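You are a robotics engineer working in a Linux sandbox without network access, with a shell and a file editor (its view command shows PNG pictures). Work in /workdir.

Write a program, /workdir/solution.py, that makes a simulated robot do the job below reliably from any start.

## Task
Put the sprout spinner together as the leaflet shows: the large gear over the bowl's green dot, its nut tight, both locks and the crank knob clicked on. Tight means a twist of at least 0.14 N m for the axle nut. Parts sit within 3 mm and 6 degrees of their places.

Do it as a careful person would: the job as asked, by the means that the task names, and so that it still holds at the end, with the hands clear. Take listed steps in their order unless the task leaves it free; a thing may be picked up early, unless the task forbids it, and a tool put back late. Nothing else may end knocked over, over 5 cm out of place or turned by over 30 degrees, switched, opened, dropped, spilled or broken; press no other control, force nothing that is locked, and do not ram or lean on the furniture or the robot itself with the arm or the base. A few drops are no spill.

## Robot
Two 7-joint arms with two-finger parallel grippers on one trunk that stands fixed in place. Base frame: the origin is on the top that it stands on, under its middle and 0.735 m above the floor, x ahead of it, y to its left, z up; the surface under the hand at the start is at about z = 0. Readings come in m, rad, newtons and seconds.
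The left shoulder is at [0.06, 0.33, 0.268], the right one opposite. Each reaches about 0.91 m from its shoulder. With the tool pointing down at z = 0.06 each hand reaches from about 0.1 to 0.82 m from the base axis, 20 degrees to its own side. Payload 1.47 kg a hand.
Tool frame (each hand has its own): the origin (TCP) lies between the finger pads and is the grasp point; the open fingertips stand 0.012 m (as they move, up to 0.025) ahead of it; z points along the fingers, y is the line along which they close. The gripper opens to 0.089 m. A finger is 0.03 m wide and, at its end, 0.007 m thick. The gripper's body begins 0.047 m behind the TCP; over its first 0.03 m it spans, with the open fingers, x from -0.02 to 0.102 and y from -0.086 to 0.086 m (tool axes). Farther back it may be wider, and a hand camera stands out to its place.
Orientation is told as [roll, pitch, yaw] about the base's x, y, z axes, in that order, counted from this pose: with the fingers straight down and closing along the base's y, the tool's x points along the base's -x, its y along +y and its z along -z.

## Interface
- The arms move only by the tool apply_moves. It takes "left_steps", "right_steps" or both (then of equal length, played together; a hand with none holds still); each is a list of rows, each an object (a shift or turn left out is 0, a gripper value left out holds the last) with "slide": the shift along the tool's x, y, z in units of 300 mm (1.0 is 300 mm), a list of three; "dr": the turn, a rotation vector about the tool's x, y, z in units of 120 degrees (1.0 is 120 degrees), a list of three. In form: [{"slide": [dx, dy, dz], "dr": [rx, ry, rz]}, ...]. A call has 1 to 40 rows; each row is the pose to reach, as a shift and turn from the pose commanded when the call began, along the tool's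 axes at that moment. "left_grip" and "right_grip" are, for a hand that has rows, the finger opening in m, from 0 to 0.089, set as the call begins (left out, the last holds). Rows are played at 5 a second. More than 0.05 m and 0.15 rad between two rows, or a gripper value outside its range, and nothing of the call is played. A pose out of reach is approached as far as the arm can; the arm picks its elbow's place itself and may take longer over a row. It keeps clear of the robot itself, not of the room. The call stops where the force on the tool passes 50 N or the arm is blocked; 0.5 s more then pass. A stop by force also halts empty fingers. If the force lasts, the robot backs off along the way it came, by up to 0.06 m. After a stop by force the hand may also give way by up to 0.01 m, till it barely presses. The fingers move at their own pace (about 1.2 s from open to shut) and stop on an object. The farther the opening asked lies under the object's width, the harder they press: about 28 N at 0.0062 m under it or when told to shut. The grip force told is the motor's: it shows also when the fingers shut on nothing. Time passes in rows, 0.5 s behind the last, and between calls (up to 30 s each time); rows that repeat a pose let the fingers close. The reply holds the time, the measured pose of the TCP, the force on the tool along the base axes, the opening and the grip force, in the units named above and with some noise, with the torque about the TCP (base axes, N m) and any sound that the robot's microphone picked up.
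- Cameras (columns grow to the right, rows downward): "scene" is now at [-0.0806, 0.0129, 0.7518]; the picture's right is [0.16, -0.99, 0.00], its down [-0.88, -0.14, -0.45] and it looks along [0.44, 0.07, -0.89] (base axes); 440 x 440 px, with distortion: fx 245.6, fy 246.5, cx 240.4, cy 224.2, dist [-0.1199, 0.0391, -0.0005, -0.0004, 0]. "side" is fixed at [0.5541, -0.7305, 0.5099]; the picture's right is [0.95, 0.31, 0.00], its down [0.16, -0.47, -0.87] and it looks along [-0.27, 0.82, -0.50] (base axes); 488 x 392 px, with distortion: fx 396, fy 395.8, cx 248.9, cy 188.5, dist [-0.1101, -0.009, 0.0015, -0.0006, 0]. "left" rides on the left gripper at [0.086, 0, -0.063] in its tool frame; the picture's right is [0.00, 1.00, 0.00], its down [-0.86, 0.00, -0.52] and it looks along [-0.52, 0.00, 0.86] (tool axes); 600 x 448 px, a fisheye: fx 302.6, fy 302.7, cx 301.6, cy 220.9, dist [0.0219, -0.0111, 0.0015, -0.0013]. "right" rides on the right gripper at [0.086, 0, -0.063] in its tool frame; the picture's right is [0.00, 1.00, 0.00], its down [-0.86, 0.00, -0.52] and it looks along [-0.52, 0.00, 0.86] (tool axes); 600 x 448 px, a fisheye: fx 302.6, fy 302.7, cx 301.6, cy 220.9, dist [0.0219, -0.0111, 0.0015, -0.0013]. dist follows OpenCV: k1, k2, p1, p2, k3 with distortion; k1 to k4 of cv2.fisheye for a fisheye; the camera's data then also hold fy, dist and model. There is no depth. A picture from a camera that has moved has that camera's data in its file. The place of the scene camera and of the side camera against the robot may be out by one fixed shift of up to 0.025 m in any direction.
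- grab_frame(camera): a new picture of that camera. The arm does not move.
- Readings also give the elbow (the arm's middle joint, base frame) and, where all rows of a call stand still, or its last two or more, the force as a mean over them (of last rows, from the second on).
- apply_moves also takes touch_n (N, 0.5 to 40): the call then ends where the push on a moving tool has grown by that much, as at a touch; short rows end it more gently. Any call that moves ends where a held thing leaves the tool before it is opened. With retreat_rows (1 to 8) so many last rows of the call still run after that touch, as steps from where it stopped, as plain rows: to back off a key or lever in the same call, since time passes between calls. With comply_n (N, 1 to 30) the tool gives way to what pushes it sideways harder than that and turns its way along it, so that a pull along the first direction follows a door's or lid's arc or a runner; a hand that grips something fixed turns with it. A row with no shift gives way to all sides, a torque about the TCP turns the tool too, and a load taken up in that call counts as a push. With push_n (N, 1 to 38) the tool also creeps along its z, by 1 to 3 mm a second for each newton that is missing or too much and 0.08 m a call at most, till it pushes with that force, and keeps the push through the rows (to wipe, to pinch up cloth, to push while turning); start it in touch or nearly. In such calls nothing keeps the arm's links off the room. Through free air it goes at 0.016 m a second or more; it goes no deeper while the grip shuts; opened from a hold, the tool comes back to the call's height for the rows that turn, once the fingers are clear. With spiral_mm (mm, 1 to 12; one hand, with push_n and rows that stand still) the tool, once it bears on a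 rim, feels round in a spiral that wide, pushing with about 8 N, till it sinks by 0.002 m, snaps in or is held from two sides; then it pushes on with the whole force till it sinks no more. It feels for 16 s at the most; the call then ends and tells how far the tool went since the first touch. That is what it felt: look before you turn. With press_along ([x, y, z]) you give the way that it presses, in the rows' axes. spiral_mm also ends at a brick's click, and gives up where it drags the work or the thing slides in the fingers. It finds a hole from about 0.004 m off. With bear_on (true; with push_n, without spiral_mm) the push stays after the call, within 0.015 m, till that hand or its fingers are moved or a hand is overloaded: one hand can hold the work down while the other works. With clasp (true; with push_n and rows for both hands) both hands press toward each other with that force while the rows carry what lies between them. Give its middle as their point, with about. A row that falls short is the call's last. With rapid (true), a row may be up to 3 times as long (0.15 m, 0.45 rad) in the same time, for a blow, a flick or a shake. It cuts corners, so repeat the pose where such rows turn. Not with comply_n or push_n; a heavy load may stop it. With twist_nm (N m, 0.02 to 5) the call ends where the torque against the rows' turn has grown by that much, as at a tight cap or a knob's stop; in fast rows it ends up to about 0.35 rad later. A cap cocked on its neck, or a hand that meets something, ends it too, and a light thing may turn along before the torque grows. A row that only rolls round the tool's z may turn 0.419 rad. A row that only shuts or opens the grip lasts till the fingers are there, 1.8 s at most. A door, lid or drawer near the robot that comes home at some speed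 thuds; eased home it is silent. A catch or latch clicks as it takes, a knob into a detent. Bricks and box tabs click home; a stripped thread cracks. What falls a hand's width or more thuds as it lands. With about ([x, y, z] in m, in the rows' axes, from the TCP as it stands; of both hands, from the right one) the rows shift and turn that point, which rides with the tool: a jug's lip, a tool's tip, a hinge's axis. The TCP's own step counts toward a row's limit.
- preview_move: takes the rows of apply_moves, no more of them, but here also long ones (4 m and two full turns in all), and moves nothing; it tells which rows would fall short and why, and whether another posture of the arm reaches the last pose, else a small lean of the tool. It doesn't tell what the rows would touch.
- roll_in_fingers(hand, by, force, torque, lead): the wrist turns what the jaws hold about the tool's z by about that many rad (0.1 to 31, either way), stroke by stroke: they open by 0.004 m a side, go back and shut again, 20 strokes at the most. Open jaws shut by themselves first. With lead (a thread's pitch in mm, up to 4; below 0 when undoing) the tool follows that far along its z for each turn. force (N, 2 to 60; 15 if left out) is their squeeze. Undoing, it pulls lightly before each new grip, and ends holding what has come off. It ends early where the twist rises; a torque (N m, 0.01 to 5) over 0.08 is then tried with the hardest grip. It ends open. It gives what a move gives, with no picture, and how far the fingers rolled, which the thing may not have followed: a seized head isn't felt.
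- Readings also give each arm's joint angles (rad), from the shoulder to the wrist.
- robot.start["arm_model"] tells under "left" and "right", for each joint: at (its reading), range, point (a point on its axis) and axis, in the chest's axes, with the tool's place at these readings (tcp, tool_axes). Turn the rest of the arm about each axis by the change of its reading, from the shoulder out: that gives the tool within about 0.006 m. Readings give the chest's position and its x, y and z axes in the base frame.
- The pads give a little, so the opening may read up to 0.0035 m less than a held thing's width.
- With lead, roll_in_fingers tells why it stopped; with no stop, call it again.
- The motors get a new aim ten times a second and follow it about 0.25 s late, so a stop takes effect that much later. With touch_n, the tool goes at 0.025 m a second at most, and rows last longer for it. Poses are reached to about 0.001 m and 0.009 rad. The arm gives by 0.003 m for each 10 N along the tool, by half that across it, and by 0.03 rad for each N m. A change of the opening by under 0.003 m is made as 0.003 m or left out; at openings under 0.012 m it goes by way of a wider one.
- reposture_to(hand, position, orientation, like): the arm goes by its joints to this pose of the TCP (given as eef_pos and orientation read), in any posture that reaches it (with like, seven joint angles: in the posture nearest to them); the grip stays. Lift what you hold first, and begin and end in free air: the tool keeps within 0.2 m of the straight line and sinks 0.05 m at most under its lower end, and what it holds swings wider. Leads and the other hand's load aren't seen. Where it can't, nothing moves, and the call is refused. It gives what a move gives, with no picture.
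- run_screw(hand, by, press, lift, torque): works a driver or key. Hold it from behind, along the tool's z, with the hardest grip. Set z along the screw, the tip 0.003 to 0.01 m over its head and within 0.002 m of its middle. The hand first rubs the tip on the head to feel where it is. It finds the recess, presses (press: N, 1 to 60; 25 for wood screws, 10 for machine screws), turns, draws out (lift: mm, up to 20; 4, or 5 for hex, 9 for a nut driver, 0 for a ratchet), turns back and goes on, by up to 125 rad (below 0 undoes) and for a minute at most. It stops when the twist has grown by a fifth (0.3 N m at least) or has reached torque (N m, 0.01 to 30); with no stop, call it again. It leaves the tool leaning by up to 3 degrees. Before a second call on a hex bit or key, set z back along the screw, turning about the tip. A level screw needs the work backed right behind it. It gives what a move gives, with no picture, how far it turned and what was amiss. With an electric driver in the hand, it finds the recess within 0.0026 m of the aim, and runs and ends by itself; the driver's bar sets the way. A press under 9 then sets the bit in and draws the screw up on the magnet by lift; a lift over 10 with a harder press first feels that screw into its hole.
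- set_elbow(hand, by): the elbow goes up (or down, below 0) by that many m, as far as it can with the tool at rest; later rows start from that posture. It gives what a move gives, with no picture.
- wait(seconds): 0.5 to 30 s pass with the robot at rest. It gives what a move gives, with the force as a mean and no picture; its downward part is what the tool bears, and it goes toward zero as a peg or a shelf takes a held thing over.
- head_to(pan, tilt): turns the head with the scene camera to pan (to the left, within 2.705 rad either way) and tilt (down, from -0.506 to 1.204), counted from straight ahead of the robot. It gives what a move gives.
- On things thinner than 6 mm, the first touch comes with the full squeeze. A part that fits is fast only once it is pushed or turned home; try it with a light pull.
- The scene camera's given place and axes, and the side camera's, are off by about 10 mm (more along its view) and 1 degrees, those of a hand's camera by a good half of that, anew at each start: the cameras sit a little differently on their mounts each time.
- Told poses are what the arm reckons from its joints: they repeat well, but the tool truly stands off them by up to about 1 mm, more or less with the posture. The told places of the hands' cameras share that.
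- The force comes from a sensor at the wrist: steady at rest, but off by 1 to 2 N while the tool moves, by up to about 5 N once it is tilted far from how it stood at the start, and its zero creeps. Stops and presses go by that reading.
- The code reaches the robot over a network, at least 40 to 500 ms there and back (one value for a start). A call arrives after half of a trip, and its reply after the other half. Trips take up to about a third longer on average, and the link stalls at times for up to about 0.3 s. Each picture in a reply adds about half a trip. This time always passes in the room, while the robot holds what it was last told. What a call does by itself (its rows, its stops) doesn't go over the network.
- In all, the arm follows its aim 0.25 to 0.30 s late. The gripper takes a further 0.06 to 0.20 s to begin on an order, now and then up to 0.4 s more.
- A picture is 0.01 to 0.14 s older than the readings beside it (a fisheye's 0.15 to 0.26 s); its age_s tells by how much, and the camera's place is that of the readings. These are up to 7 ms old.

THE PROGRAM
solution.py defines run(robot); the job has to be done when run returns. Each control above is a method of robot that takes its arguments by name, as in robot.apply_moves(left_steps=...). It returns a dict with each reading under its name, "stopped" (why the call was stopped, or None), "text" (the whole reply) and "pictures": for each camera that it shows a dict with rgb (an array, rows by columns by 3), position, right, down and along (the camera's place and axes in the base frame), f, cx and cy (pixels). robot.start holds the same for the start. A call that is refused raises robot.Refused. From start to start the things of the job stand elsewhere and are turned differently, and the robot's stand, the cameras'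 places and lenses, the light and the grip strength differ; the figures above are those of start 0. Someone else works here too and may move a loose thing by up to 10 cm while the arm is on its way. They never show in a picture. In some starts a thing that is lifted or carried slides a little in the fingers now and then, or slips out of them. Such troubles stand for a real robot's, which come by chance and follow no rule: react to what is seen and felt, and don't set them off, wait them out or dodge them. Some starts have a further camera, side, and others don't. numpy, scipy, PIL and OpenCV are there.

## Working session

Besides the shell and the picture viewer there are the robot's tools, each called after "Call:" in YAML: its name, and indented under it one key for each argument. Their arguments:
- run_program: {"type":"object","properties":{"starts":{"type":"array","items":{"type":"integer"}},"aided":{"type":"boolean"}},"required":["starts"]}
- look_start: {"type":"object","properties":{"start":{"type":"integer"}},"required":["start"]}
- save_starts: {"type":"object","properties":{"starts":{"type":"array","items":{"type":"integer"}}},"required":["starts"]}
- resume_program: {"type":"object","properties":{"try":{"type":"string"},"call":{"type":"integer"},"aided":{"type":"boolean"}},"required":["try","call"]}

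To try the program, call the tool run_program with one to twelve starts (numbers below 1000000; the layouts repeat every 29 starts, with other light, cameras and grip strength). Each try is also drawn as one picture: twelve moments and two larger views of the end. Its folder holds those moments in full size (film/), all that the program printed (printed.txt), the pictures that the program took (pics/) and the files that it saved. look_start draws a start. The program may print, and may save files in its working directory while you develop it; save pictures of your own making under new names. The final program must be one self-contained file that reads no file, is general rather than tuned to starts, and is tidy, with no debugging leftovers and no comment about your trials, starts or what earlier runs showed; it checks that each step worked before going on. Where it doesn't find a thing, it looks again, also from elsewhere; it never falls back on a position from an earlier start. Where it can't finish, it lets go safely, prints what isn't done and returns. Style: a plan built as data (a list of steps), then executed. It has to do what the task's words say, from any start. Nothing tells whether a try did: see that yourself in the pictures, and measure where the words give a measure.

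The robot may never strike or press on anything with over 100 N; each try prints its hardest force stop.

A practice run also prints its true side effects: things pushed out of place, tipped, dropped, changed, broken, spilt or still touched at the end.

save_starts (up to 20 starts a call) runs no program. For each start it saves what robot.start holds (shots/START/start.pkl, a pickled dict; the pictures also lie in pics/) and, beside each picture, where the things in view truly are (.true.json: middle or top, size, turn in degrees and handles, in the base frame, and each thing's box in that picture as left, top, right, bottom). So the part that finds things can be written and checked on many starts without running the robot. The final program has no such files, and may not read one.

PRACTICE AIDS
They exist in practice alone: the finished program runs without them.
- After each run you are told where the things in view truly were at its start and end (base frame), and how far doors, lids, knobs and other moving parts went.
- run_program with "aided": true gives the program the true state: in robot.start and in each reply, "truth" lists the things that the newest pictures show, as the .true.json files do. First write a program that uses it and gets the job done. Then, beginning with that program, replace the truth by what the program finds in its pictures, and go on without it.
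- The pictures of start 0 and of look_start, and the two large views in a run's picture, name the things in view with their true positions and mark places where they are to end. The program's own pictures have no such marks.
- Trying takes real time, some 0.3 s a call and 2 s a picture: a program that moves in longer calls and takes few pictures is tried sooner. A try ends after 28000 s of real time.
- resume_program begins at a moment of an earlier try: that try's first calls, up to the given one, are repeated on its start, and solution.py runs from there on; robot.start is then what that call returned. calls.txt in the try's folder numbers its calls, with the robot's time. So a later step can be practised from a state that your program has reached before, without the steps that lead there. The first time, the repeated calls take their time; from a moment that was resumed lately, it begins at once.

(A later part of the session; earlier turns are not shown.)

```bash
cd /workdir/dev; cat src/40_views.py src/50_fitting.py src/55_finding.py
```

```text
# ---------------------------------------------------------------- pictures

WOOD = np.array([0.21, -0.27])
CHROMA_BINS = np.arange(-1, 1.01, 0.02)

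# How much a pixel has each colour, from its log red/green (a) and log blue/green (b) against a grey thing.
COLOURS = {
    'wood': lambda a, b: ramp(a, 0.07, 0.12) * ramp(a, 0.55, 0.42) * ramp(b, -0.08, -0.14) * ramp(b, -0.72, -0.6),
    'board': lambda a, b: ramp(b - a, 0.14, 0.22) * ramp(b - a, 0.85, 0.65) * ramp(b, -0.02, 0.04),
    'blue': lambda a, b: ramp(b - a, 0.55, 0.95) * ramp(b, 0.15, 0.3),
    'green': lambda a, b: ramp(np.maximum(a, b), -0.1, -0.3),
    'yellow': lambda a, b: ramp(b + 1.6 * a, -0.08, -0.25) * ramp(a, -0.1, 0.05) * ramp(b, -0.15, -0.3),
    'orange': lambda a, b: ramp(a, 0.38, 0.6) * ramp(b, -0.25, -0.45) * ramp(a + 0.4 * b, 0, 0.15),
    'red': lambda a, b: ramp(a, 0.35, 0.7) * ramp(b + 0.25 * a, -0.2, 0.05),
    'white': lambda a, b: ramp(a, 0.16, 0.07) * ramp(b - a, 0.24, 0.1) * ramp(a, -0.18, -0.1),
    'black': lambda a, b: ramp(a - b, 0.5, 0.25) * ramp(a - b, -0.42, -0.26),
}


@dataclass(eq=False)
class Camera:
    """What has been learnt about a camera: how it sits on its mount, how far its hand stands off the told place, and
    its colour cast."""
    mount: np.ndarray = field(default_factory=pose)
    offset: np.ndarray = field(default_factory=lambda: np.zeros(3))
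    table_colours: np.ndarray = field(default_factory=lambda: np.zeros((len(CHROMA_BINS) - 1,) * 2))

    @property
    def cast(self):
        peak = np.unravel_index(ndimage.gaussian_filter(self.table_colours, 2).argmax(), self.table_colours.shape)
        return CHROMA_BINS[list(peak)] + 0.01 - WOOD


def sample(image, uv):
    uv = np.asarray(uv, np.float32)
    flat = uv.reshape(-1, uv.shape[-2], 2)
    values = cv2.remap(image, flat[..., 0], flat[..., 1], cv2.INTER_LINEAR)
    return values.reshape(uv.shape[:-1] + image.shape[2:])


def disk(radius):
    return cv2.getStructuringElement(cv2.MORPH_ELLIPSE, (2 * round(radius) + 1,) * 2)


def told_frame(picture):
    axes = Rotation.from_matrix(np.array([picture[k] for k in ('right', 'down', 'along')]).T)
    return pose(axes.as_matrix(), picture['position'])


class View:
    """One picture, with the robot's own limbs masked out."""

    def __init__(self, picture, camera, robot_balls):
        self.camera, self.lens = camera, {k: v for k, v in picture.items() if k != 'rgb'}
        self.told = told_frame(picture)
        self.fisheye = picture.get('model') == 'fisheye'
        self.rgb = picture['rgb']
        self.smooth = cv2.GaussianBlur(self.rgb.astype(np.float32), (0, 0), 0.75)
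        self.chroma = np.log((self.smooth[..., ::2] + 4) / (self.smooth[..., 1:2] + 4))
        self.robot_balls, self.maps = robot_balls, {}
        self.mask_robot()

    def mask_robot(self):
        balls, self.seen = self.robot_balls, np.ones(self.rgb.shape[:2], np.float32)
        rows, columns = np.indices(self.seen.shape)
        off_centre = np.hypot(columns - self.lens['cx'], rows - self.lens['cy']) / self.lens['f']
        if self.fisheye:
            self.seen[(off_centre > 1.07) | (rows > 0.86 * len(rows))] = 0
        local = carry(inverse(self.frame), balls[:, :3])
        ahead = local[:, 2] > np.maximum(1.5 * balls[:, 3], 0.4 * length(local))
        sizes = 1.2 * self.lens['f'] * balls[:, 3] / (length(local) if self.fisheye else local[:, 2]) + 2
        for (u, v), size in zip(self.project(balls[ahead, :3]), sizes[ahead]):
            cv2.circle(self.seen, (round(u), round(v)), round(size), 0, -1)
        self.seen = cv2.erode(self.seen, disk(2), borderValue=0)

    @property
    def frame(self):
        return shift(self.camera.offset) @ self.told @ self.camera.mount

    @property
    def eye(self):
        return place_of(self.frame)

    def project(self, points):
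        local = (points - self.eye) @ self.frame[:3, :3]
        aside = np.maximum(length(local[..., :2]), 1e-9)
        angle, k = np.arctan2(aside, local[..., 2]), self.lens['dist']
        if self.fisheye:
            radius = angle * np.polyval([k[3], k[2], k[1], k[0], 1], np.minimum(angle, 1.3) ** 2)
        else:
            slope = np.tan(np.minimum(angle, 1.5))
            radius = slope * np.polyval([k[4], k[1], k[0], 1], np.minimum(slope, 1.3) ** 2)
        focal, centre = [self.lens['f'], self.lens['fy']], [self.lens['cx'], self.lens['cy']]
        return local[..., :2] * (radius / aside)[..., None] * focal + centre

    def scale(self, point):
        """Pixels per metre at a point."""
        return self.lens['f'] / length(point - self.eye)

    def sees(self, points):
        return sample(self.seen, self.project(np.atleast_2d(points))) > 0.99

    def learn_cast(self, table_points):
        """Counts the warm colours on the table top; the commonest is the wood's."""
        chroma = sample(self.chroma, self.project(table_points))[self.sees(table_points)]
        warm = chroma[chroma[:, 0] - chroma[:, 1] > 0.3]
        self.camera.table_colours += np.histogram2d(*warm.T, [CHROMA_BINS] * 2)[0]

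    def colour(self, name, closing=0):
        """A map from 0 to 1 of a colour, with notches up to `closing` pixels in radius filled."""
        if (name, closing) not in self.maps:
            if closing:
                share = cv2.morphologyEx(self.colour(name), cv2.MORPH_CLOSE, disk(closing))
            elif name == 'dark':
                light = np.log(self.smooth.max(-1) + 4)
                share = ramp(cv2.morphologyEx(light, cv2.MORPH_BLACKHAT, np.ones((71, 71))), 0.5, 1.1) * ramp(light, 4.3, 3.8)
            elif name == 'bare':
                share = np.maximum(self.colour('wood'), self.colour('board'))
            else:
                paling = 1 - 0.5 * ramp(self.smooth[..., 1:2], 150, 230)
                share = COLOURS[name](*np.moveaxis(self.chroma - paling * self.camera.cast, -1, 0))
                share *= {'white': 1 - self.colour('dark'), 'black': self.colour('dark')}.get(name, 1)
            self.maps[name, closing] = share.astype(np.float32)
        return self.maps[name, closing]

    def silhouette(self, solids, T, grow=0):
        mask = np.zeros(self.seen.shape, np.uint8)
        for solid in solids:
            uv = np.clip(self.project(carry(T, solid.rims[0].reshape(-1, 3))), -2000, 2000)
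            cv2.fillConvexPoly(mask, cv2.convexHull((uv * 16).astype(np.int32)), 1, shift=4)
        return cv2.dilate(mask, disk(grow)) if grow else mask

    def without(self, hiders, window=None):
        """This view less the pixels that show any of these things, and less all outside the mouth of a `window` bowl."""
        view = copy.copy(self)
        view.seen = self.seen * self.silhouette([BOWL_MOUTH], window.pose) if window else self.seen.copy()
        for thing in hiders:
            view.seen[self.silhouette(thing.kind.solids + thing.kind.metal, thing.pose, 2) > 0] = 0
        return view
# ---------------------------------------------------------------- fitting shapes to pictures

PROFILE_STEP = 0.5
VIEW_PLAY, BLUR_PIXELS = 0.5 * MM, 0.5
COARSE, FINE = (10, 7, 5), (3, 2, 2, 1.5)


def solid_outline(solid, eye):
    """Points on a solid's outline as seen from the eye, and the stretch of outline that each stands for."""
    rims, outs = solid.rims
    facing = dot(outs + Z * (solid.r[0] - solid.r[1]) / (solid.z[1] - solid.z[0]), eye - rims[0])
    points, stretches = [], []
    for rim, end_shows in zip(rims, (eye[2] < rims[0, 0, 2], eye[2] > rims[1, 0, 2])):
        on_outline = (facing > 0) != end_shows
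        points.append(rim[on_outline])
        stretches.append((np.roll(rim, -1, 0) - np.roll(rim, 1, 0))[on_outline] / 2)
    count = math.ceil(math.sqrt(solid.z[1] - solid.z[0]))
    for i in np.flatnonzero((facing > 0) != np.roll(facing > 0, 1)):
        low, high = rims[:, i] + (rims[:, i - 1] - rims[:, i]) * facing[i] / (facing[i] - facing[i - 1])
        points.append(low + (high - low) * (np.arange(count)[:, None] + 0.5) / count)
        stretches.append(np.tile((high - low) / count, (count, 1)))
    return np.concatenate(points), np.concatenate(stretches)


class Edges:
    """Where a part at a given pose should show edges in a view, and where the picture has them.

    A wide search takes only the outline. A narrow one adds the rings, with real teeth in place of a gear's outline.
    """

    def __init__(self, kind, T, view, reach):
        eye = carry(inverse(T), view.eye)
        rings = [ring for ring in kind.rings if reach <= 4 and (
            not ring.teeth or reach <= 3 and unit(eye - ring.centre)[2] * (1 if ring.z else -1) > 0.45)]
        solids = kind.solids[any(ring.teeth for ring in rings):]
        pieces = [(*solid_outline(s, eye), s.rims[0].mean((0, 1)), True) for s in solids]
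        pieces += [(*ring.outline, ring.centre, False) for ring in rings]
        points, stretches = (np.concatenate([piece[i] for piece in pieces]) for i in (0, 1))
        centres, outer = (np.repeat([piece[i] for piece in pieces], [len(piece[0]) for piece in pieces], 0) for i in (2, 3))
        uv, ahead, inside = view.project(carry(T, np.stack([points, points + 0.01 * stretches, centres])))
        normal = unit((ahead - uv)[:, ::-1] * [1, -1])
        normal *= np.where(dot(normal, uv - inside) < 0, -1, 1)[:, None]
        shows = sample(view.silhouette(kind.solids, T), uv + 2 * normal) == 0
        shows[~outer] = kind.shows(points[~outer], eye)
        keep = shows & (sample(view.seen, uv) > 0.99)
        self.view, self.points = view, carry(T, points[keep])
        self.uv, self.normal, self.outer = uv[keep], normal[keep], outer[keep]
        self.pixels, self.expected = 100 * length(ahead - uv)[keep], 100 * length(ahead - uv)[shows].sum()
        self.teeth = bool(kind.teeth)
        self.colour = view.colour(kind.colour, round(4 * MM * view.scale(place_of(T))) * self.teeth)

    def evidence(self, contrast, step):
        """How much like the part's edge it is, if the picture has this contrast and its colour ends this much."""
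        sharp = contrast / (contrast + 0.12)
        return np.where(self.outer[:, None], 0.8 * step if self.teeth else sharp * (0.35 + 0.9 * np.maximum(step, -0.3)), sharp)

    def slid(self, shifts, blur):
        """The evidence for all edges together, within `blur` pixels, after each of these shifts in the picture."""
        inner, outer = (self.uv[:, None] + side * blur * self.normal[:, None] + shifts for side in (-1, 1))
        a, b = sample(self.view.smooth, inner), sample(self.view.smooth, outer)
        contrast = length(a - b) / ((a + b).mean(-1) + 60)
        return self.pixels @ self.evidence(contrast, sample(self.colour, inner) - sample(self.colour, outer))

    def search(self, reach):
        along = np.arange(-reach - 3, reach + 3.01, PROFILE_STEP)
        uv = self.uv[:, None] + along[:, None] * self.normal[:, None]
        aside = self.normal[:, None, ::-1] * [1, -1]
        rgb = sum(sample(self.view.smooth, uv + k * aside) for k in (-1.2, 0, 1.2)) / 3
        slope = length(rgb[:, 7:-5] - rgb[:, 5:-7]) / (rgb.mean((1, 2))[:, None] + 30)
        step = -ndimage.gaussian_filter1d(sample(self.colour, uv), 3, axis=1, order=1)[:, 6:-6] * 8
        signal = np.where(self.outer[:, None] & self.teeth, step, slope)
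        evidence = self.evidence(slope, step) * (signal >= ndimage.maximum_filter1d(signal, 3, axis=1))
        along, rows = along[6:-6], np.arange(len(uv))
        best = np.clip(np.argmax(evidence * np.exp(-0.5 * (along / reach) ** 2), 1), 1, len(along) - 2)
        before, peak, after = (signal[rows, best + k] for k in (-1, 0, 1))
        between = np.clip(0.5 * (after - before) / np.maximum(2 * peak - before - after, 1e-6), -1, 1)
        self.offset = along[best] + PROFILE_STEP * between
        self.strength = np.maximum(evidence[rows, best], 0)
        self.match = self.strength * np.exp(-0.5 * (self.offset / 1.2) ** 2)

    def gradient(self):
        """Pixels that each edge point moves outward for each metre that it moves along the base axes."""
        moved = self.view.project(self.points + 1e-5 * np.eye(3)[:, None])
        return dot(moved - self.uv, self.normal).T / 1e-5


@dataclass
class Fit:
    pose: np.ndarray
    quality: float = 0.0
    share_seen: float = 0.0


def slack(across, up=0.0, tilt=0.0, yaw=0.0):
    """How far a guess may be off, in millimetres and degrees."""
    return np.array([across * MM, across * MM, up * MM, tilt * DEG, tilt * DEG, yaw * DEG]) + 1e-6


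def fit(kind, guess, views, leeway, reaches=COARSE + FINE, axes=np.eye(3), camera=None):
    """Moves a part from the guess, within a leeway along and about `axes`, till its edges lie on those in the views.

    `reaches` are the pixels searched in each round. A `camera`, if given, has its mount fitted too. Each of several
    views may see the part shifted a little, since the arms stand slightly off their told poses, and blur may make it
    look a little larger or smaller.
    """
    pivot, count = carry(guess, kind.middle), len(views)
    play = VIEW_PLAY * (0.4 if camera else 1) if count > 1 else 1e-6
    spreads = np.r_[leeway, [4 * MM] * 3, [0.01] * 3, [play] * 3 * count, BLUR_PIXELS]
    prior = block_diag(axes, axes, np.eye(len(spreads) - 6)) / spreads
    prior = prior @ prior.T
    state, result = np.r_[np.zeros(6), untwist(camera.mount) if camera else np.zeros(6), np.zeros(3 * count + 1)], Fit(guess)
    for reach in reaches:
        edges = [Edges(kind, shift(own) @ result.pose, view, reach) for view, own in zip(views, state[12:-1].reshape(-1, 3))]
        found = [e for e in edges if len(e.points)]
        if not found:
            return Fit(guess)
        jacobian = []
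        for e in found:
            e.search(reach)
            g, lens = e.gradient(), e.view.frame[:3, :3]
            part = np.c_[g, np.cross(e.points - carry(result.pose, kind.middle), g)]
            mount = -np.c_[g @ lens, np.cross(e.points - e.view.eye, g) @ lens] * (e.view.camera is camera)
            jacobian.append(np.column_stack([part, mount, *(g * (other is e) for other in edges), e.outer]))
        jacobian = np.concatenate(jacobian)
        offset, strength, pixels, match = (np.concatenate([getattr(e, name) for e in found])
                                           for name in ('offset', 'strength', 'pixels', 'match'))
        change = np.zeros(len(state))
        for spread in (reach, reach / 2.5, reach / 5):
            weight = strength ** 2 * pixels / 3 / (1 + ((offset - jacobian @ change) / spread) ** 2)
            change = np.linalg.solve(jacobian.T * weight @ jacobian + prior, jacobian.T * weight @ offset - prior @ state)
        state[:-1] += change[:-1]
        if camera:
            camera.mount = twist(state[6:12])
        result = Fit(about(pivot, twist(state[:6])) @ guess, match @ pixels / pixels.sum(),
                     pixels.sum() / sum(e.expected for e in edges))
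    return result


def scan(kind, guesses, views, step, reach=4):
    """Slides each guess over the table, by up to eight steps, and gives the pose whose edges suit the pictures best."""
    offsets = step * np.array([(x, y, 0) for x in range(-8, 9) for y in range(-8, 9) if math.hypot(x, y) <= 8])
    best = Fit(guesses[0])
    for T in guesses:
        middle, evidence, pixels = carry(T, kind.middle), np.zeros(len(offsets)), 1
        for view in views:
            edges = Edges(kind, T, view, reach)
            if len(edges.points):
                shifts = view.project(middle + offsets) - view.project(middle)
                evidence += edges.slid(shifts, max(0.8 * step * view.scale(middle), 1))
                pixels += edges.pixels.sum()
        if evidence.max() / pixels > best.quality:
            best = Fit(shift(offsets[evidence.argmax()]) @ T, evidence.max() / pixels)
    return best.pose


def spot_evidence(view, colour, centre, radius):
    """How much a spot stands out from most of what lies round it, the more so if it is a gap in the given colour."""
    rings = view.project(centre) + np.array([0.35, 1.9])[:, None, None] * heading(circle(12))[:, :2] * radius * view.scale(centre)
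    (inner, outer), (gap, around) = sample(view.smooth, rings), sample(view.colour(colour), rings)
    contrast = np.percentile(length(np.log((inner.mean(0) + 20) / (outer + 20))), 35)
    return view.sees(centre)[0] * (contrast + (1 - gap.mean()) * np.percentile(around, 35))


def mark_evidence(kind, T, views):
    """The turns of a part that look alike but for its marks, and how well the marks show for each."""
    options = T @ spin(Z, circle(kind.teeth or 2))
    return options, np.array([sum(spot_evidence(view, kind.colour, carry(option, mark[:3]), mark[3])
                                  for view in views for mark in np.array(kind.marks) * MM) for option in options])


def turned_to_ears(kind, T, views):
    """The pose turned to where the part's colour juts out beyond its rim, on two opposite sides as far as these show."""
    points, jutting = carry(T, 0.093 * heading(circle(180)) + Z * kind.rings[0].z * MM), 0
    for view in views:
        colour, seen = (sample(image, view.project(points)) for image in (view.colour(kind.colour), view.seen))
        beside = (np.roll(colour * seen, 7) + np.roll(colour * seen, -7)) / 2
        jutting += seen * (colour * (1.5 - beside) - 0.5)
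    return T @ spin(Z, circle(180)[ndimage.gaussian_filter1d(jutting + np.roll(jutting, 90), 2, mode='wrap').argmax()])
# ---------------------------------------------------------------- finding parts

SEARCH_CELL = 0.004
BOARD_TOP = 0.01
BOARD = Kind('board', 'board', (rod(0, BOARD_TOP / MM, 0.5, core=(135, 150)),))


def search_grid(low, high, z):
    xs, ys = (np.arange(a, b, SEARCH_CELL) for a, b in zip(low[:2], high[:2]))
    return np.stack(np.broadcast_arrays(xs[:, None], ys, z), -1)


def mean_over(image, shape):
    return cv2.filter2D(image, -1, shape / shape.sum(), borderType=cv2.BORDER_CONSTANT)


def disk_mean(image, inner, outer):
    """The mean of a map on the search grid over a ring round each cell."""
    steps = np.arange(-math.ceil(outer / SEARCH_CELL), math.ceil(outer / SEARCH_CELL) + 1) * SEARCH_CELL
    radii = np.hypot(steps[:, None], steps)
    return mean_over(image, (radii >= inner) & (radii <= outer))


def sightings(kind, views, low, high, height=None):
    """Places that show a patch of the part's colour and size on bare table, as (likeness, place), the best first."""
    grid = search_grid(low, high, height or (0.015 if kind.height < 0.05 else 0.8 * kind.height))
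    outside = kind.extent + 3 * MM if kind.small else kind.radius + 0.01
    total, weights = 0, 0
    for view in views:
        uv = view.project(grid)
        visible = sample(view.seen, uv)
        own, bare = (sample(view.colour(name), uv) * visible for name in (kind.colour, 'bare'))
        seen, seen_around = disk_mean(visible, 0, 0.85 * kind.radius), disk_mean(visible, outside, outside + 0.012) + 1e-3
        inside = disk_mean(own, 0, 0.85 * kind.radius) / np.maximum(seen, 0.5)
        own, bare = (disk_mean(share, outside, outside + 0.012) / seen_around for share in (own, bare))
        weight = seen * (0.4 / length(grid - view.eye)) ** 4
        total += weight * inside * (1 - own) * (0.15 + 0.85 * bare ** 2)
        weights += weight
    likeness = ndimage.gaussian_filter(total / (weights + 0.05), 0.7)
    peaks = (likeness == ndimage.maximum_filter(likeness, round(2 * kind.extent / SEARCH_CELL))) & (likeness > 0.03)
    return sorted(zip(likeness[peaks], grid[peaks]), key=lambda sighting: -sighting[0])


def find_boards(views, low, high):
    """The boards that parts are laid out on: rectangles of their size that cover much of their colour and little wood."""
    grid = search_grid(low, high, BOARD_TOP)
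    total, weights = 0, 0.02
    for view in views:
        uv = view.project(grid)
        weight = sample(view.seen, uv) * (0.4 / length(grid - view.eye)) ** 4
        total, weights = total + weight * sample(view.colour('board') - view.colour('wood'), uv), weights + weight
    yaws, around = circle(180) / 2, search_grid([-0.204] * 2, [0.205] * 2, 0)
    shapes = [ramp(board_distance([Thing(BOARD, spin(Z, yaw))], around), SEARCH_CELL / 2, -SEARCH_CELL / 2) for yaw in yaws]
    likeness = np.array([mean_over(total / weights, shape) for shape in shapes])
    peaks = (likeness.max(0) == ndimage.maximum_filter(likeness.max(0), len(around))) & (likeness.max(0) > 0.3)
    return [Thing(BOARD, pose(turn(Z, yaw), place * [1, 1, 0])) for yaw, place in zip(yaws[likeness.argmax(0)[peaks]], grid[peaks])]


def board_distance(boards, places):
    """How far places lie outside the nearest board; less than zero on one."""
    distance = np.full(np.shape(places)[:-1], np.inf)
    for board in boards:
        beyond = abs(carry(inverse(board.pose), places)[..., :2]) - np.array(board.kind.solids[0].core) * MM
        distance = np.minimum(distance, length(np.maximum(beyond, 0)) + np.minimum(beyond.max(-1), 0))
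    return distance


def ground_at(boards, places):
    return BOARD_TOP * (board_distance(boards, places) < 0)


def resting_pose(kind, R, place, ground):
    """The part, turned by R, with its middle over the place and its lowest point on the ground."""
    T = pose(R, place - R @ kind.middle)
    return shift(Z * (ground - Thing(kind, T).bottom)) @ T


def attitude(tilt, azimuth):
    return turn(Z, azimuth) @ turn(Y, tilt)


def implausibility(kind, T, boards):
    """From 0 to 1: how far a pose is from lying on the table, on a board, or over the edge of one."""
    skin = carry(T, kind.skin[:, :3])
    outside = board_distance(boards, skin)
    sunk = (BOARD_TOP * (outside < -4 * MM) - skin[:, 2]).max()
    afloat = (skin[:, 2] - BOARD_TOP * (outside < 4 * MM)).min()
    leaning = abs(tilt_of(T) / DEG - np.abs([0, 180, *kind.lying])).min()
    propped = math.asin(BOARD_TOP / kind.extent) / DEG * (abs(outside).min() < 4 * MM)
    return max(ramp(sunk, 1 * MM, 3.5 * MM), ramp(afloat, 1.5 * MM, 7 * MM), 0.7 * ramp(leaning - propped, 8, 20))


def coverage(kind, T, view):
    """The share of a part's outline that is filled with its colour."""
    shape = view.silhouette(kind.solids, T) * view.seen
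    return (view.colour(kind.colour) * shape).sum() / (shape.sum() + 30)


def refine(kind, T, views, leeway, rough=True):
    """A close fit from a rough or a near one, with the part turned the right way about its axis."""
    if kind.eared and rough:
        T = turned_to_ears(kind, T, views)
    if kind is not LARGE_GEAR:
        T = fit(kind, T, views, leeway, (8, 6, 4) if rough and not kind.small else (4, 4)).pose
    if kind.teeth:
        T = scan(kind, T @ spin(Z, circle(5) / kind.teeth), views, 0.8 * MM, 3)
    found = fit(kind, T, views, leeway, (3, *FINE))
    if kind.marks:
        options, evidence = mark_evidence(kind, found.pose, views)
        found.pose = options[evidence.argmax()]
    found.quality *= 0.5 + 0.5 * ramp(max(coverage(kind, found.pose, view) for view in views), 0.2, 0.6)
    found.quality *= ramp(found.share_seen, 0.1, 0.6)
    return found


def rough_poses(kind, place, views, boards):
    """The likeliest poses of a part near a place, for each way in which it might lie, and whether it leans."""
    step = (1.2 if kind.small else 2.5) * MM

    def best(tilts, azimuths, ground):
        return scan(kind, [resting_pose(kind, attitude(tilt * DEG, azimuth), place, ground)
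                           for tilt in tilts for azimuth in azimuths], views, step)

    if kind is BOWL:
        yield best([0], [0], 0), False
        return
    by_edge = abs(board_distance(boards, place)) < kind.extent + 0.012
    for ground in (0, BOARD_TOP) if by_edge else (ground_at(boards, place),):
        level = [best([tilt], [0], ground) for tilt in (0, 180)]
        for tilt in kind.lying:
            lying = best([tilt], circle(24), ground)
            level += [lying, best([tilt], [angle_about(Z, -X, axis_of(lying))], ground)]
        yield from itertools.product(level, (False, True))
    if by_edge and kind.small:
        yield from ((best(tilts, circle(12), 0), True) for tilts in ((25, 45), (135, 155), (75,), (105,)))
    elif by_edge:
        away = circle(24)[np.argmax(board_distance(boards, place + 0.01 * heading(circle(24))))]
        yield from ((best([math.degrees(BOARD_TOP / (span * kind.radius))], [away], 0), True) for span in (1.1, 1.7))


def recognise(kind, place, views, boards):
    """The best fit of a part near a place. Its quality also counts how well the part would be supported."""
    fits = []
    for guess, leaning in rough_poses(kind, place, views, boards):
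        fits.append(refine(kind, guess, views, slack(3, 3 * leaning, 10 * leaning, 10)))
        fits[-1].quality *= (1 - 0.12 * leaning) * (1 - 0.4 * implausibility(kind, fits[-1].pose, boards))
    return max(fits, key=lambda found: found.quality)


def recognise_aloft(kind, centre, views):
    """The best fit of a part that may lie in any way in or on the spinner, from two views or more."""
    seen = [sighting for height in np.arange(0.04, 0.135, 0.006)
            for sighting in sightings(kind, views, centre - 0.12, centre + 0.12, height)[:1]]
    places = [place for _, place in sorted(seen, key=lambda sighting: -sighting[0])[:2 if kind.small else 8:1 if kind.small else 3]]
    tilts = [0, 45, 135, 180, *kind.lying] if kind.small else [0, 12, 25, 40]
    guesses = [scan(kind, [shift(place) @ pose(attitude(tilt * DEG, azimuth)) @ shift(-kind.middle)
                           for azimuth in circle(16 if tilt % 180 else 1)], views, (1.2 if kind.small else 2.5) * MM)
               for place in places for tilt in tilts]
    return max([refine(kind, guess, views, slack(3, 5, 12, 10)) for guess in guesses] + [Fit(pose())],
               key=lambda found: found.quality)


def hole_evidence(kind, T, views):
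    """Above zero where the ends in view show the bore at the part's foot, below zero where at its top."""
    evidence = 0
    for view, (end, outward) in itertools.product(views, ((0, -1), (kind.height, 1))):
        facing = outward * unit(carry(inverse(T), view.eye) - end * Z)[2]
        rings = [carry(T, end * Z + radius * heading(circle(16))) for radius in (1.5 * MM, 3 * MM, 6.3 * MM)]
        if facing > 0.45 and view.sees(rings[2]).all():
            light = np.log(sample(view.smooth, view.project(np.array(rings)))[..., 0] + 8)
            darker = np.median(light[2]) - np.percentile(light[:2], 30)
            evidence -= outward * facing * np.clip(darker / 0.25 - 1, -1, 1)
    return evidence
```

```bash
cd /workdir/dev; cat src/60_room.py src/70_motion.py
```

```text
# ---------------------------------------------------------------- the room

CELL = 0.01
CORNER = np.array([-0.5, -1.2, 0])
GROUND = np.moveaxis(np.indices((140, 240, 1))[..., 0], 0, -1) * CELL + CORNER
WORK_STRIP = GROUND[(abs(GROUND[..., 0] - 0.3) < 0.2) & (abs(GROUND[..., 1]) < 0.7)]
ROBOT_HALF_WIDTH = 0.465
TALLEST = 0.29
OUTSKIRTS = 0.515
FAR = 0.08

FLANGE = Kind('flange', 'white', (rod(0, 14, 67),))
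POLE = Kind('pole', 'black', (rod(0, 130, 50), rod(50, 130, 1, core=(110, 28)), rod(130, 800, 35, 120, at=(-20, 0))))
POLE_BALLS = np.array([(0, 0, z, 50) for z in range(10, 400, 40)] + [(x, 0, 90, 48) for x in (-90, -45, 45, 90)]) * MM


def cell_of(points):
    return (points - CORNER) / CELL


def bare_ground(view, things):
    """For each cell of the ground, whether the view has it in sight, and whether it shows table or a known thing.

    Once the boards are known, their colour counts for nothing elsewhere.
    """
    known = sum(view.silhouette(thing.kind.solids + thing.kind.metal, thing.pose, 6) for thing in things) > 0
    bare, uv = view.colour('wood' if any(thing.kind is BOARD for thing in things) else 'bare'), view.project(GROUND)
    seen = sample(view.seen, uv) > 0.99
    return seen, seen & (sample(np.maximum(bare, known), uv) > 0.4)


def main_patches(mask):
    patches, _ = ndimage.label(mask)
    sizes = np.bincount(patches.ravel())
    return mask & (sizes > 0.2 * sizes[1:].max(initial=0))[patches]


class Room:
    """What stands on and round the table besides the known things, carved out along the lines of sight to bare table.

    Nothing is carved off what stands on the far side, which may lean over as a leaflet does. Walls are taken to rise
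    wherever the table ends. The first chart is rough, and each later one adds to the last.
    """

    def __init__(self, views, things, earlier=None):
        self.rough = earlier is None
        seen, bare = zip(*(bare_ground(view, things) for view in views))
        table = ndimage.binary_opening(ndimage.binary_closing(2 * np.sum(bare, 0) > np.sum(seen, 0)), iterations=2)
        self.table = main_patches(table & (GROUND[..., 0] > 0.05))
        if not self.table.any():
            raise Trouble('the table is not in view')
        raised = ndimage.binary_opening(~self.table & (GROUND[..., 0] > 0.14), np.ones((5, 5)))
        heights = TALLEST * ndimage.binary_dilation(raised, mask=~self.table, iterations=3)
        for view, mask in zip(views, bare):
            landings = (mask & self.table).astype(np.float32)
            for z in np.arange(0.02, min(TALLEST, view.eye[2] - 0.05), 0.02):
                landing = view.eye + (GROUND + z * Z - view.eye) * view.eye[2] / (view.eye[2] - z)
                clear = (sample(landings, cell_of(landing)[..., 1::-1]) > 0.99) & (GROUND[..., 0] < OUTSKIRTS)
                heights = np.where(clear, np.minimum(heights, z), heights)
        heights = ndimage.grey_closing(ndimage.grey_opening(heights, 2), 3)
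        self.heights = np.where(self.within_walls(0.04 if self.rough else 0.01), heights, 1.0)
        if earlier and not earlier.rough:
            self.table, self.heights = self.table | earlier.table, np.minimum(self.heights, earlier.heights)
        levels = np.arange(0, TALLEST + 0.2, CELL)
        self.field = (ndimage.distance_transform_edt(self.heights[..., None] <= levels) - 0.5) * CELL

    def within_walls(self, margin):
        x, y = GROUND[..., 0], GROUND[..., 1]
        hull = cv2.fillConvexPoly(np.zeros(x.shape, np.uint8), cv2.convexHull(np.int32(np.argwhere(self.table)[:, ::-1])), 1)
        hull[x[:, 0] < 0.35] = hull[abs(x[:, 0] - 0.25) < 0.1].any(0)
        return (cv2.erode(hull, disk(margin / CELL)) > 0) | (abs(y) < ROBOT_HALF_WIDTH) & (x < 0.5)

    def distance(self, points):
        return ndimage.map_coordinates(self.field, np.moveaxis(cell_of(points), -1, 0), order=1, mode='nearest')

    def admits(self, kind, place):
        """False where a part would be in or behind something on the far side, so that it can only be a picture of one."""
        return place[0] - kind.radius / 2 < OUTSKIRTS or self.distance(place[None])[0] > 0.01
# ---------------------------------------------------------------- moving the arms

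ROW_STEP, ROW_SWING = 0.04, 0.11
GOOD_CLEARANCE, LEAST_CLEARANCE = 0.025, 0.01
SEARCH_LINES = (0.33, 0.2, 0.42)


def apart(a, b):
    """The least distance between two sets of balls."""
    between = length(a[..., :, None, :3] - b[..., None, :, :3]) - a[..., :, None, 3] - b[..., None, :, 3]
    return between.min((-1, -2))


def tightness(clearance, least, good):
    """A cost from 0 at a good clearance to 1 at the least that will do, and infinite below that."""
    return np.where(clearance < least, np.inf, ramp(clearance, good, least))


def screened(options, *tests):
    """The sum of the costs that the tests give, each test seeing only the options that are still possible."""
    cost = np.zeros(len(options))
    for test in tests:
        possible = np.isfinite(cost)
        if possible.any():
            cost[possible] += test(options[possible])
    return cost


def joint_path(stops):
    return np.concatenate([np.linspace(a, b, math.ceil(abs(b - a).max() / 0.04), endpoint=False)
                           for a, b in zip(stops, stops[1:])] + [stops[-1:]])


class Link:
    """The robot's controls, its latest readings, and how many parts it has heard click on and not pop off again."""

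    def __init__(self, robot):
        self.robot, self.reading, self.clicks = robot, robot.start, 0

    def call(self, control, **arguments):
        try:
            reply = getattr(self.robot, control)(**arguments)
        except self.robot.Refused as refusal:
            raise Blocked(f'{control} was refused: {refusal}') from refusal
        if control != 'grab_frame':
            self.reading = reply
        sounds = ' '.join(re.findall(r'heard:(.*)', reply['text']))
        self.clicks = max(self.clicks + bool(re.search('snap|click', sounds)) - ('pop' in sounds), 0)
        return reply


class Arm:
    """One arm with its gripper and camera.

    `load` is the thing it holds, by which `band`; `hold` is that thing's pose in the tool, and `grip` the tool pose on it
    that was planned. `dead_ends` are postures that the arm did not get to.
    """

    def __init__(self, name, link):
        start = link.reading
        self.name, self.link = name, link
        self.chain = Chain(start['arm_model'][name], start['chest position'], start['chest axes'])
        self.base = self.chain.shoulder * [1, 1, 0]
        self.camera = Camera()
        self.lens = inverse(self.tool) @ told_frame(start['pictures'][name])
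        self.load = self.band = self.hold = self.grip = None
        self.force_at_rest, self.dead_ends = 0.0, []

    def read(self, what):
        return np.array(self.link.reading[f'{self.name}_{what}'])

    @property
    def q(self):
        return self.read('joint angles')

    @property
    def gap(self):
        return float(np.clip(self.read('finger_gap'), 0, WIDEST))

    @property
    def tool(self):
        turned = Rotation.from_euler('xyz', self.read('orientation')).as_matrix()
        return pose(turned @ FINGERS_DOWN, self.read('eef_pos') + self.camera.offset)

    def hand(self):
        """Balls that fill the hand and what it holds, in the tool frame."""
        held = [moved_balls(self.hold, self.load.kind.skin[::3])] if self.load else []
        return np.concatenate([hand_balls(self.gap)] + held)

    def bulk(self, q):
        """A few balls that fill the whole arm and what it holds."""
        held = [[*carry(self.hold, self.load.kind.middle), self.load.kind.extent]] if self.load else []
        return np.concatenate([*self.chain.balls(q), moved_balls(self.chain.forward(q), np.array([*HAND_BULK, *held]))], -2)

    def command(self, control, **arguments):
        reply = self.link.call(control, **arguments)
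        if self.load:
            thing, thing.pose = self.load, self.tool @ self.hold
            if self.gap < self.band.shut - 5 * MM:
                self.load, thing.pose, thing.fallen = None, shift(-thing.bottom * Z) @ thing.pose, True
                raise Trouble(f'the {thing.kind.name} slipped out of the fingers')
        return reply

    def play(self, poses, grip=None, **options):
        """Takes the tool through the poses, a row for each."""
        if grip is not None:
            options[f'{self.name}_grip'] = float(grip)
        ways = [untwist(inverse(self.tool) @ T).round(6) for T in poses]
        rows = [{'slide': (way[:3] / 0.3).tolist(), 'dr': (way[3:] / (120 * DEG)).tolist()} for way in ways]
        return self.command('apply_moves', **{f'{self.name}_steps': rows}, **options)

    def go(self, target, step=ROW_STEP, swing=ROW_SWING, rest=1, **options):
        """Moves the tool in a straight line. The elbow drifts meanwhile, so this is for short ways."""
        return self.play(line(self.tool, target, step, swing) + [target] * rest, **options)

    def settle(self, target):
        """Takes up what the tool is still off a pose, and notes the force reading in free air."""
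        for _ in range(2):
            if self.miss(target) > 0.6 * MM:
                self.go(target)
        self.force_at_rest = self.read('contact_force')[2]

    def feel_to(self, target, step, force):
        """Moves straight to a pose in rows of a given length, and tells whether a touch ended the move."""
        poses = line(self.tool, target, step, 0.02) + [target]
        return any(self.play(poses[i:i + 40], touch_n=force)['stopped'] for i in range(0, len(poses), 40))

    def press(self, force, poses=None, lean=np.zeros(3), **options):
        """Pushes downward with a force, on the spot or while going through some poses."""
        return self.play(poses or [self.tool] * 6, push_n=float(np.clip(force + self.force_at_rest, 1, 38)),
                         press_along=(unit(lean - Z) @ self.tool[:3, :3]).tolist(), **options)

    def reposture(self, q, target):
        """Has the robot take the arm to a posture in one go, and tells whether it agreed to."""
        try:
            reply = self.command('reposture_to', hand=self.name, position=(place_of(target) - self.camera.offset).tolist(),
                                 orientation=euler_angles(target[:3, :3] @ FINGERS_DOWN), like=q.tolist())
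        except Blocked:
            return False
        if reply['stopped'] or self.miss(target) > 8 * MM:
            raise Blocked(f'the {self.name} arm was stopped on its way: {reply["stopped"]}')
        return True

    def swing_to(self, q, target):
        """Moves the joints evenly to a posture, in shorter legs where the tool would stray far or the robot refuses."""
        tcp, leg = place_of(self.chain.forward(np.linspace(self.q, q, 9))), abs(q - self.q).max()
        bulge, sag = length(tcp - np.linspace(tcp[0], tcp[-1], 9)).max(), min(tcp[[0, -1], 2]) - tcp[:, 2].min()
        if bulge < 0.12 and sag < 0.03 and leg < math.pi:
            if self.reposture(q, target):
                return
            if leg < 1:
                raise Blocked(f'the robot finds no way for the {self.name} arm')
        halfway = (self.q + q) / 2
        self.swing_to(halfway, self.chain.forward(halfway))
        self.swing_to(q, target)

    def follow(self, stops, target=None):
        for q in stops[1:-1]:
            if min(abs(q - self.q).max(), abs(q - stops[-1]).max()) > 0.03:
                self.dead_ends.append(q)
                self.swing_to(q, self.chain.forward(q))
                self.dead_ends.pop()
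        self.swing_to(stops[-1], self.chain.forward(stops[-1]) if target is None else target)

    def miss(self, target):
        """How far the tool stands off a pose, a turn counting by what it does 0.05 m away."""
        way = untwist(inverse(self.tool) @ target)
        return length(way[:3]) + 0.05 * length(way[3:])

    def set_fingers(self, gap):
        return self.play([self.tool], grip=gap)

    def facing(self, target, distance, azimuth, pitch):
        """The tool poses that put the target in the middle of the hand camera's picture."""
        R = turn(Z, azimuth) @ turn(Y, pitch) @ FINGERS_DOWN
        return pose(R, target - R @ carry(self.lens, distance * Z)).reshape(-1, 4, 4)

    def raised(self, q, height):
        tool = self.chain.forward(q)
        above = q if tool[2, 3] >= height else self.chain.posture(shift(Z * (height - tool[2, 3])) @ tool)
        return above if above is not None and abs(above - q).max() < 1.5 else None

    def resting(self, azimuth, radius, height, like):
        """A posture with the fingers down and the last joint as in `like`."""
        q = self.chain.posture(pose(turn(Z, math.pi) @ FINGERS_DOWN, self.base + radius * X + height * Z))
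        return np.r_[q[0] + azimuth * self.chain.axis[0, 2], q[1:6], like[6]]

    def routes(self, goal):
        """Lists of postures that lead to the goal, the plainest first."""
        start, middle = self.q, (self.q + goal) / 2
        ends = [angle_about(Z, X, place_of(self.chain.forward(q)) - self.base) for q in (start, goal)]
        detours = [[]] + [[self.resting(np.mean(ends), *via, middle)] for via in ((0.42, 0.3), (0.32, 0.36))]
        detours += [[self.resting(azimuth, *via, q) for azimuth, q in zip(ends, (start, goal))]
                    for via in ((0.42, 0.3), (0.55, 0.33), (0.3, 0.3))]
        for detour in detours:
            for leave, arrive in ((0, 0), (0.18, 0), (0, 0.18), (0.18, 0.18), (0.25, 0.25), (0.33, 0.33)):
                stops = [start, self.raised(start, leave), *detour, self.raised(goal, arrive), goal]
                if all(q is not None and all(abs(q - dead).max() > 0.05 for dead in self.dead_ends) for q in stops[1:-1]):
                    yield stops


class Workspace:
    """Both arms and all that they must keep clear of."""

    def __init__(self, robot):
        self.link = Link(robot)
        self.arms = [Arm(name, self.link) for name in ('left', 'right')]
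        self.fixtures = [Thing(POLE, pose())] + [Thing(FLANGE, shift(arm.base)) for arm in self.arms]
        self.columns = np.concatenate([arm.chain.column for arm in self.arms])
        self.keep_out = np.concatenate([arm.chain.keep_out for arm in self.arms])
        self.boards, self.parts, self.room = [], [], None
        self.mounted, self.overview, self.setbacks, self.empty_places = [], [], [], []
        self.start_balls, self.dice = self.robot_balls(), np.random.default_rng(0)
        self.search_lines, self.failures = itertools.cycle(SEARCH_LINES), 0

    def tightness(self, clearance, least, good):
        """As the function of that name, but making do with less room the more often the present step has failed."""
        return tightness(clearance, least * max(0.8 ** self.failures, 0.4), good)

    @property
    def loose(self):
        return [thing for thing in self.parts if thing not in self.mounted]

    @property
    def clicks_wanted(self):
        return sum(thing.kind in CLICKING for thing in self.mounted)

    def mounted_part(self, kind):
        return next(thing for thing in self.mounted if thing.kind is kind)

    def on_spinner(self, thing):
        return bool(self.mounted) and thing.middle[2] > 0.03 and length((thing.middle - self.mounted[0].middle)[:2]) < 0.115

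    def other(self, arm):
        return self.arms[arm is self.arms[0]]

    def robot_balls(self):
        return np.concatenate([self.columns, POLE_BALLS] + [group for arm in self.arms for group in (
            [[*arm.base, 0.06]], *arm.chain.balls(arm.q), moved_balls(arm.tool, hand_balls(arm.gap)))])

    def clearance(self, balls, ignore=(), far=FAR):
        """How far sets of balls stay from the table and all that stands on it, up to `far`."""
        points, radii = balls[..., :3].reshape(-1, 3), balls[..., 3].ravel()
        distance, reach = np.minimum(points[:, 2], self.room.distance(points)), radii.max() + far
        low, high = points.min(0) - reach, points.max(0) + reach
        for thing in self.fixtures + self.boards + self.parts:
            lowest, highest = thing.box
            if thing not in ignore and (lowest < high).all() and (highest > low).all():
                near = np.flatnonzero(points[:, 2] - radii < highest[2] + far)
                near = near[length(points[near] - np.clip(points[near], lowest, highest)) < radii[near] + far]
                distance[near] = np.minimum(distance[near], thing.kind.distance(carry(inverse(thing.pose), points[near])))
        return np.minimum((distance - radii).reshape(balls.shape[:-1]).min(-1), far)

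    def arm_clearance(self, arm, q, gap):
        """How far an arm stays from the room, from both columns and from itself.

        The robot itself keeps its fingers out of a wider zone round the columns, whose edge counts as the least clearance.
        """
        (inner, outer), tool = arm.chain.balls(q), arm.chain.forward(q)
        hand, fingers = moved_balls(tool, hand_balls(gap)[::2]), moved_balls(tool, finger_balls(gap))
        other = self.other(arm).chain
        shoulder = np.r_[other.column, [[*other.shoulder, 0.08]]]
        return np.min([self.clearance(outer, [arm.load]), apart(outer, shoulder), apart(hand, shoulder),
                       apart(hand, arm.chain.column), apart(hand, inner), apart(fingers, self.keep_out) + LEAST_CLEARANCE], 0)

    def posture_clearance(self, arm, q):
        hand = moved_balls(arm.chain.forward(q), arm.hand())
        return np.minimum(self.clearance(hand, [arm.load]), self.arm_clearance(arm, q, arm.gap))

    def route_clearance(self, arm, stops, avoid=None):
        """The least clearance along a route, leaving aside the stretches that just lead out of a tight end."""
        path = joint_path(stops)
        clearance = self.posture_clearance(arm, path)
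        if avoid is not None:
            clearance = np.minimum(clearance, apart(arm.bulk(path), avoid))
        tcp = place_of(arm.chain.forward(path))
        eased = np.min([clearance[end] - 2 * MM + 0.15 * length(tcp - tcp[end]) for end in (0, -1)], 0)
        return clearance[clearance < eased].min(initial=FAR)

    def free_routes(self, arm, goal, avoid=None):
        """The plain routes with good clearance, then those with just enough, and then roundabout ones."""
        tight = []
        for stops in arm.routes(goal):
            clearance = self.route_clearance(arm, stops, avoid)
            if clearance > GOOD_CLEARANCE:
                yield stops
            elif clearance > LEAST_CLEARANCE:
                tight.append((-clearance, len(tight), stops))
        yield from (stops for _, _, stops in sorted(tight))
        detours = [[arm.q, *vias, goal] for vias in itertools.product(*(self.ways_out(arm, q, avoid) for q in (arm.q, goal)))]
        for stops in sorted(detours, key=lambda stops: abs(np.diff(stops, axis=0)).max(1).sum())[:80]:
            if self.route_clearance(arm, stops, avoid) > LEAST_CLEARANCE:
                yield stops

    def ways_out(self, arm, end, avoid):
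        """Some roomy postures, picked at random, to which there is a free way from a given one."""
        spread = np.linspace(0.15, 1.2, 300)[:, None] * [1, 1, 0, 1, 1, 1, 0.5]
        q = end + spread * self.dice.normal(size=spread.shape)
        q = q[np.isfinite(arm.chain.strain(q))]
        q = q[self.posture_clearance(arm, q) > 0.045]
        return [via for via in q[::1 + len(q) // 40] if self.route_clearance(arm, [end, via], avoid) > LEAST_CLEARANCE]

    def make_way(self, idle, swept):
        """Parks the idle arm where the working one, sweeping through these balls, will not come."""
        if apart(idle.bulk(idle.q), swept) > 0.04:
            return True
        working, side = self.other(idle), np.sign(idle.base[1])
        spots = np.array([idle.resting(side * azimuth * DEG, radius, height, idle.q) for azimuth in range(-30, 110, 15)
                          for radius, height in ((0.3, 0.36), (0.42, 0.36), (0.3, 0.55))])
        room = apart(idle.bulk(spots), swept)
        merit = np.minimum(room, 0.2) - 0.04 * abs(spots - idle.q).max(1)
        good = np.flatnonzero((room > 5 * MM) & (self.posture_clearance(idle, spots) > GOOD_CLEARANCE))
        for q in spots[good[np.argsort(-merit[good])][:4]]:
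            for stops in self.free_routes(idle, q, working.bulk(working.q)):
                idle.follow(stops)
                return True
        return False

    def travel(self, arm, target, then=()):
        """Takes an arm to a tool pose, with room to go on to the poses `then`. A pose that it fails at is remembered."""
        self.setbacks.append((arm, target))
        goal, *onward = arm.chain.postures(np.array([target, *then]))
        if not np.isfinite([goal, *onward]).all():
            raise Blocked(f'the {arm.name} arm does not reach there')
        for stops in itertools.islice(self.free_routes(arm, goal), 4):
            swept = arm.bulk(np.array([*joint_path(stops)[::3], goal, *onward])).reshape(-1, 4)
            if self.make_way(self.other(arm), swept):
                arm.follow(stops, target)
                self.setbacks.pop()
                return
        raise Blocked(f'the {arm.name} arm has no free way')

    def misgivings(self, arm, tools):
        """A cost for tool poses that resemble those at which the arm has failed."""
        cost = np.zeros(len(tools))
        for _, failed in filter(lambda setback: setback[0] is arm, self.setbacks):
            cost += 3 * np.exp(-(length(place_of(tools - failed)) / 0.1) ** 2 - ((tools - failed)[:, :3, :3] ** 2).sum((1, 2)))
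        return cost

    def effort(self, arm, tools):
        """A cost for bringing the arm to each of these tool poses; infinite where it cannot be there."""
        def posture_cost(q):
            return 0.25 * abs(q - arm.q).max(1) + 2 * self.tightness(self.posture_clearance(arm, q), LEAST_CLEARANCE, 0.04)

        return screened(arm.chain.postures(tools), arm.chain.strain, posture_cost)

    def reach_best(self, options, then=lambda tool: []):
        """Takes an arm to the cheapest that it can get to of some tool poses, given as (arm, poses, costs)."""
        choices = [(arm, tools, costs + self.effort(arm, tools)) for arm, tools, costs in options]
        for _ in range(4):
            ranked = [(arm, tools, costs + self.misgivings(arm, tools)) for arm, tools, costs in choices]
            arm, tools, costs = min(ranked, key=lambda choice: choice[2].min())
            if np.isfinite(costs.min()):
                with contextlib.suppress(Blocked):
                    self.travel(arm, tools[costs.argmin()], then(tools[costs.argmin()]))
                    return arm
        raise Blocked('no arm gets to where it is needed')

    def snap(self, arm):
        picture = self.link.call('grab_frame', camera=arm.name)['pictures'][arm.name]
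        return View(picture, arm.camera, self.robot_balls())
```

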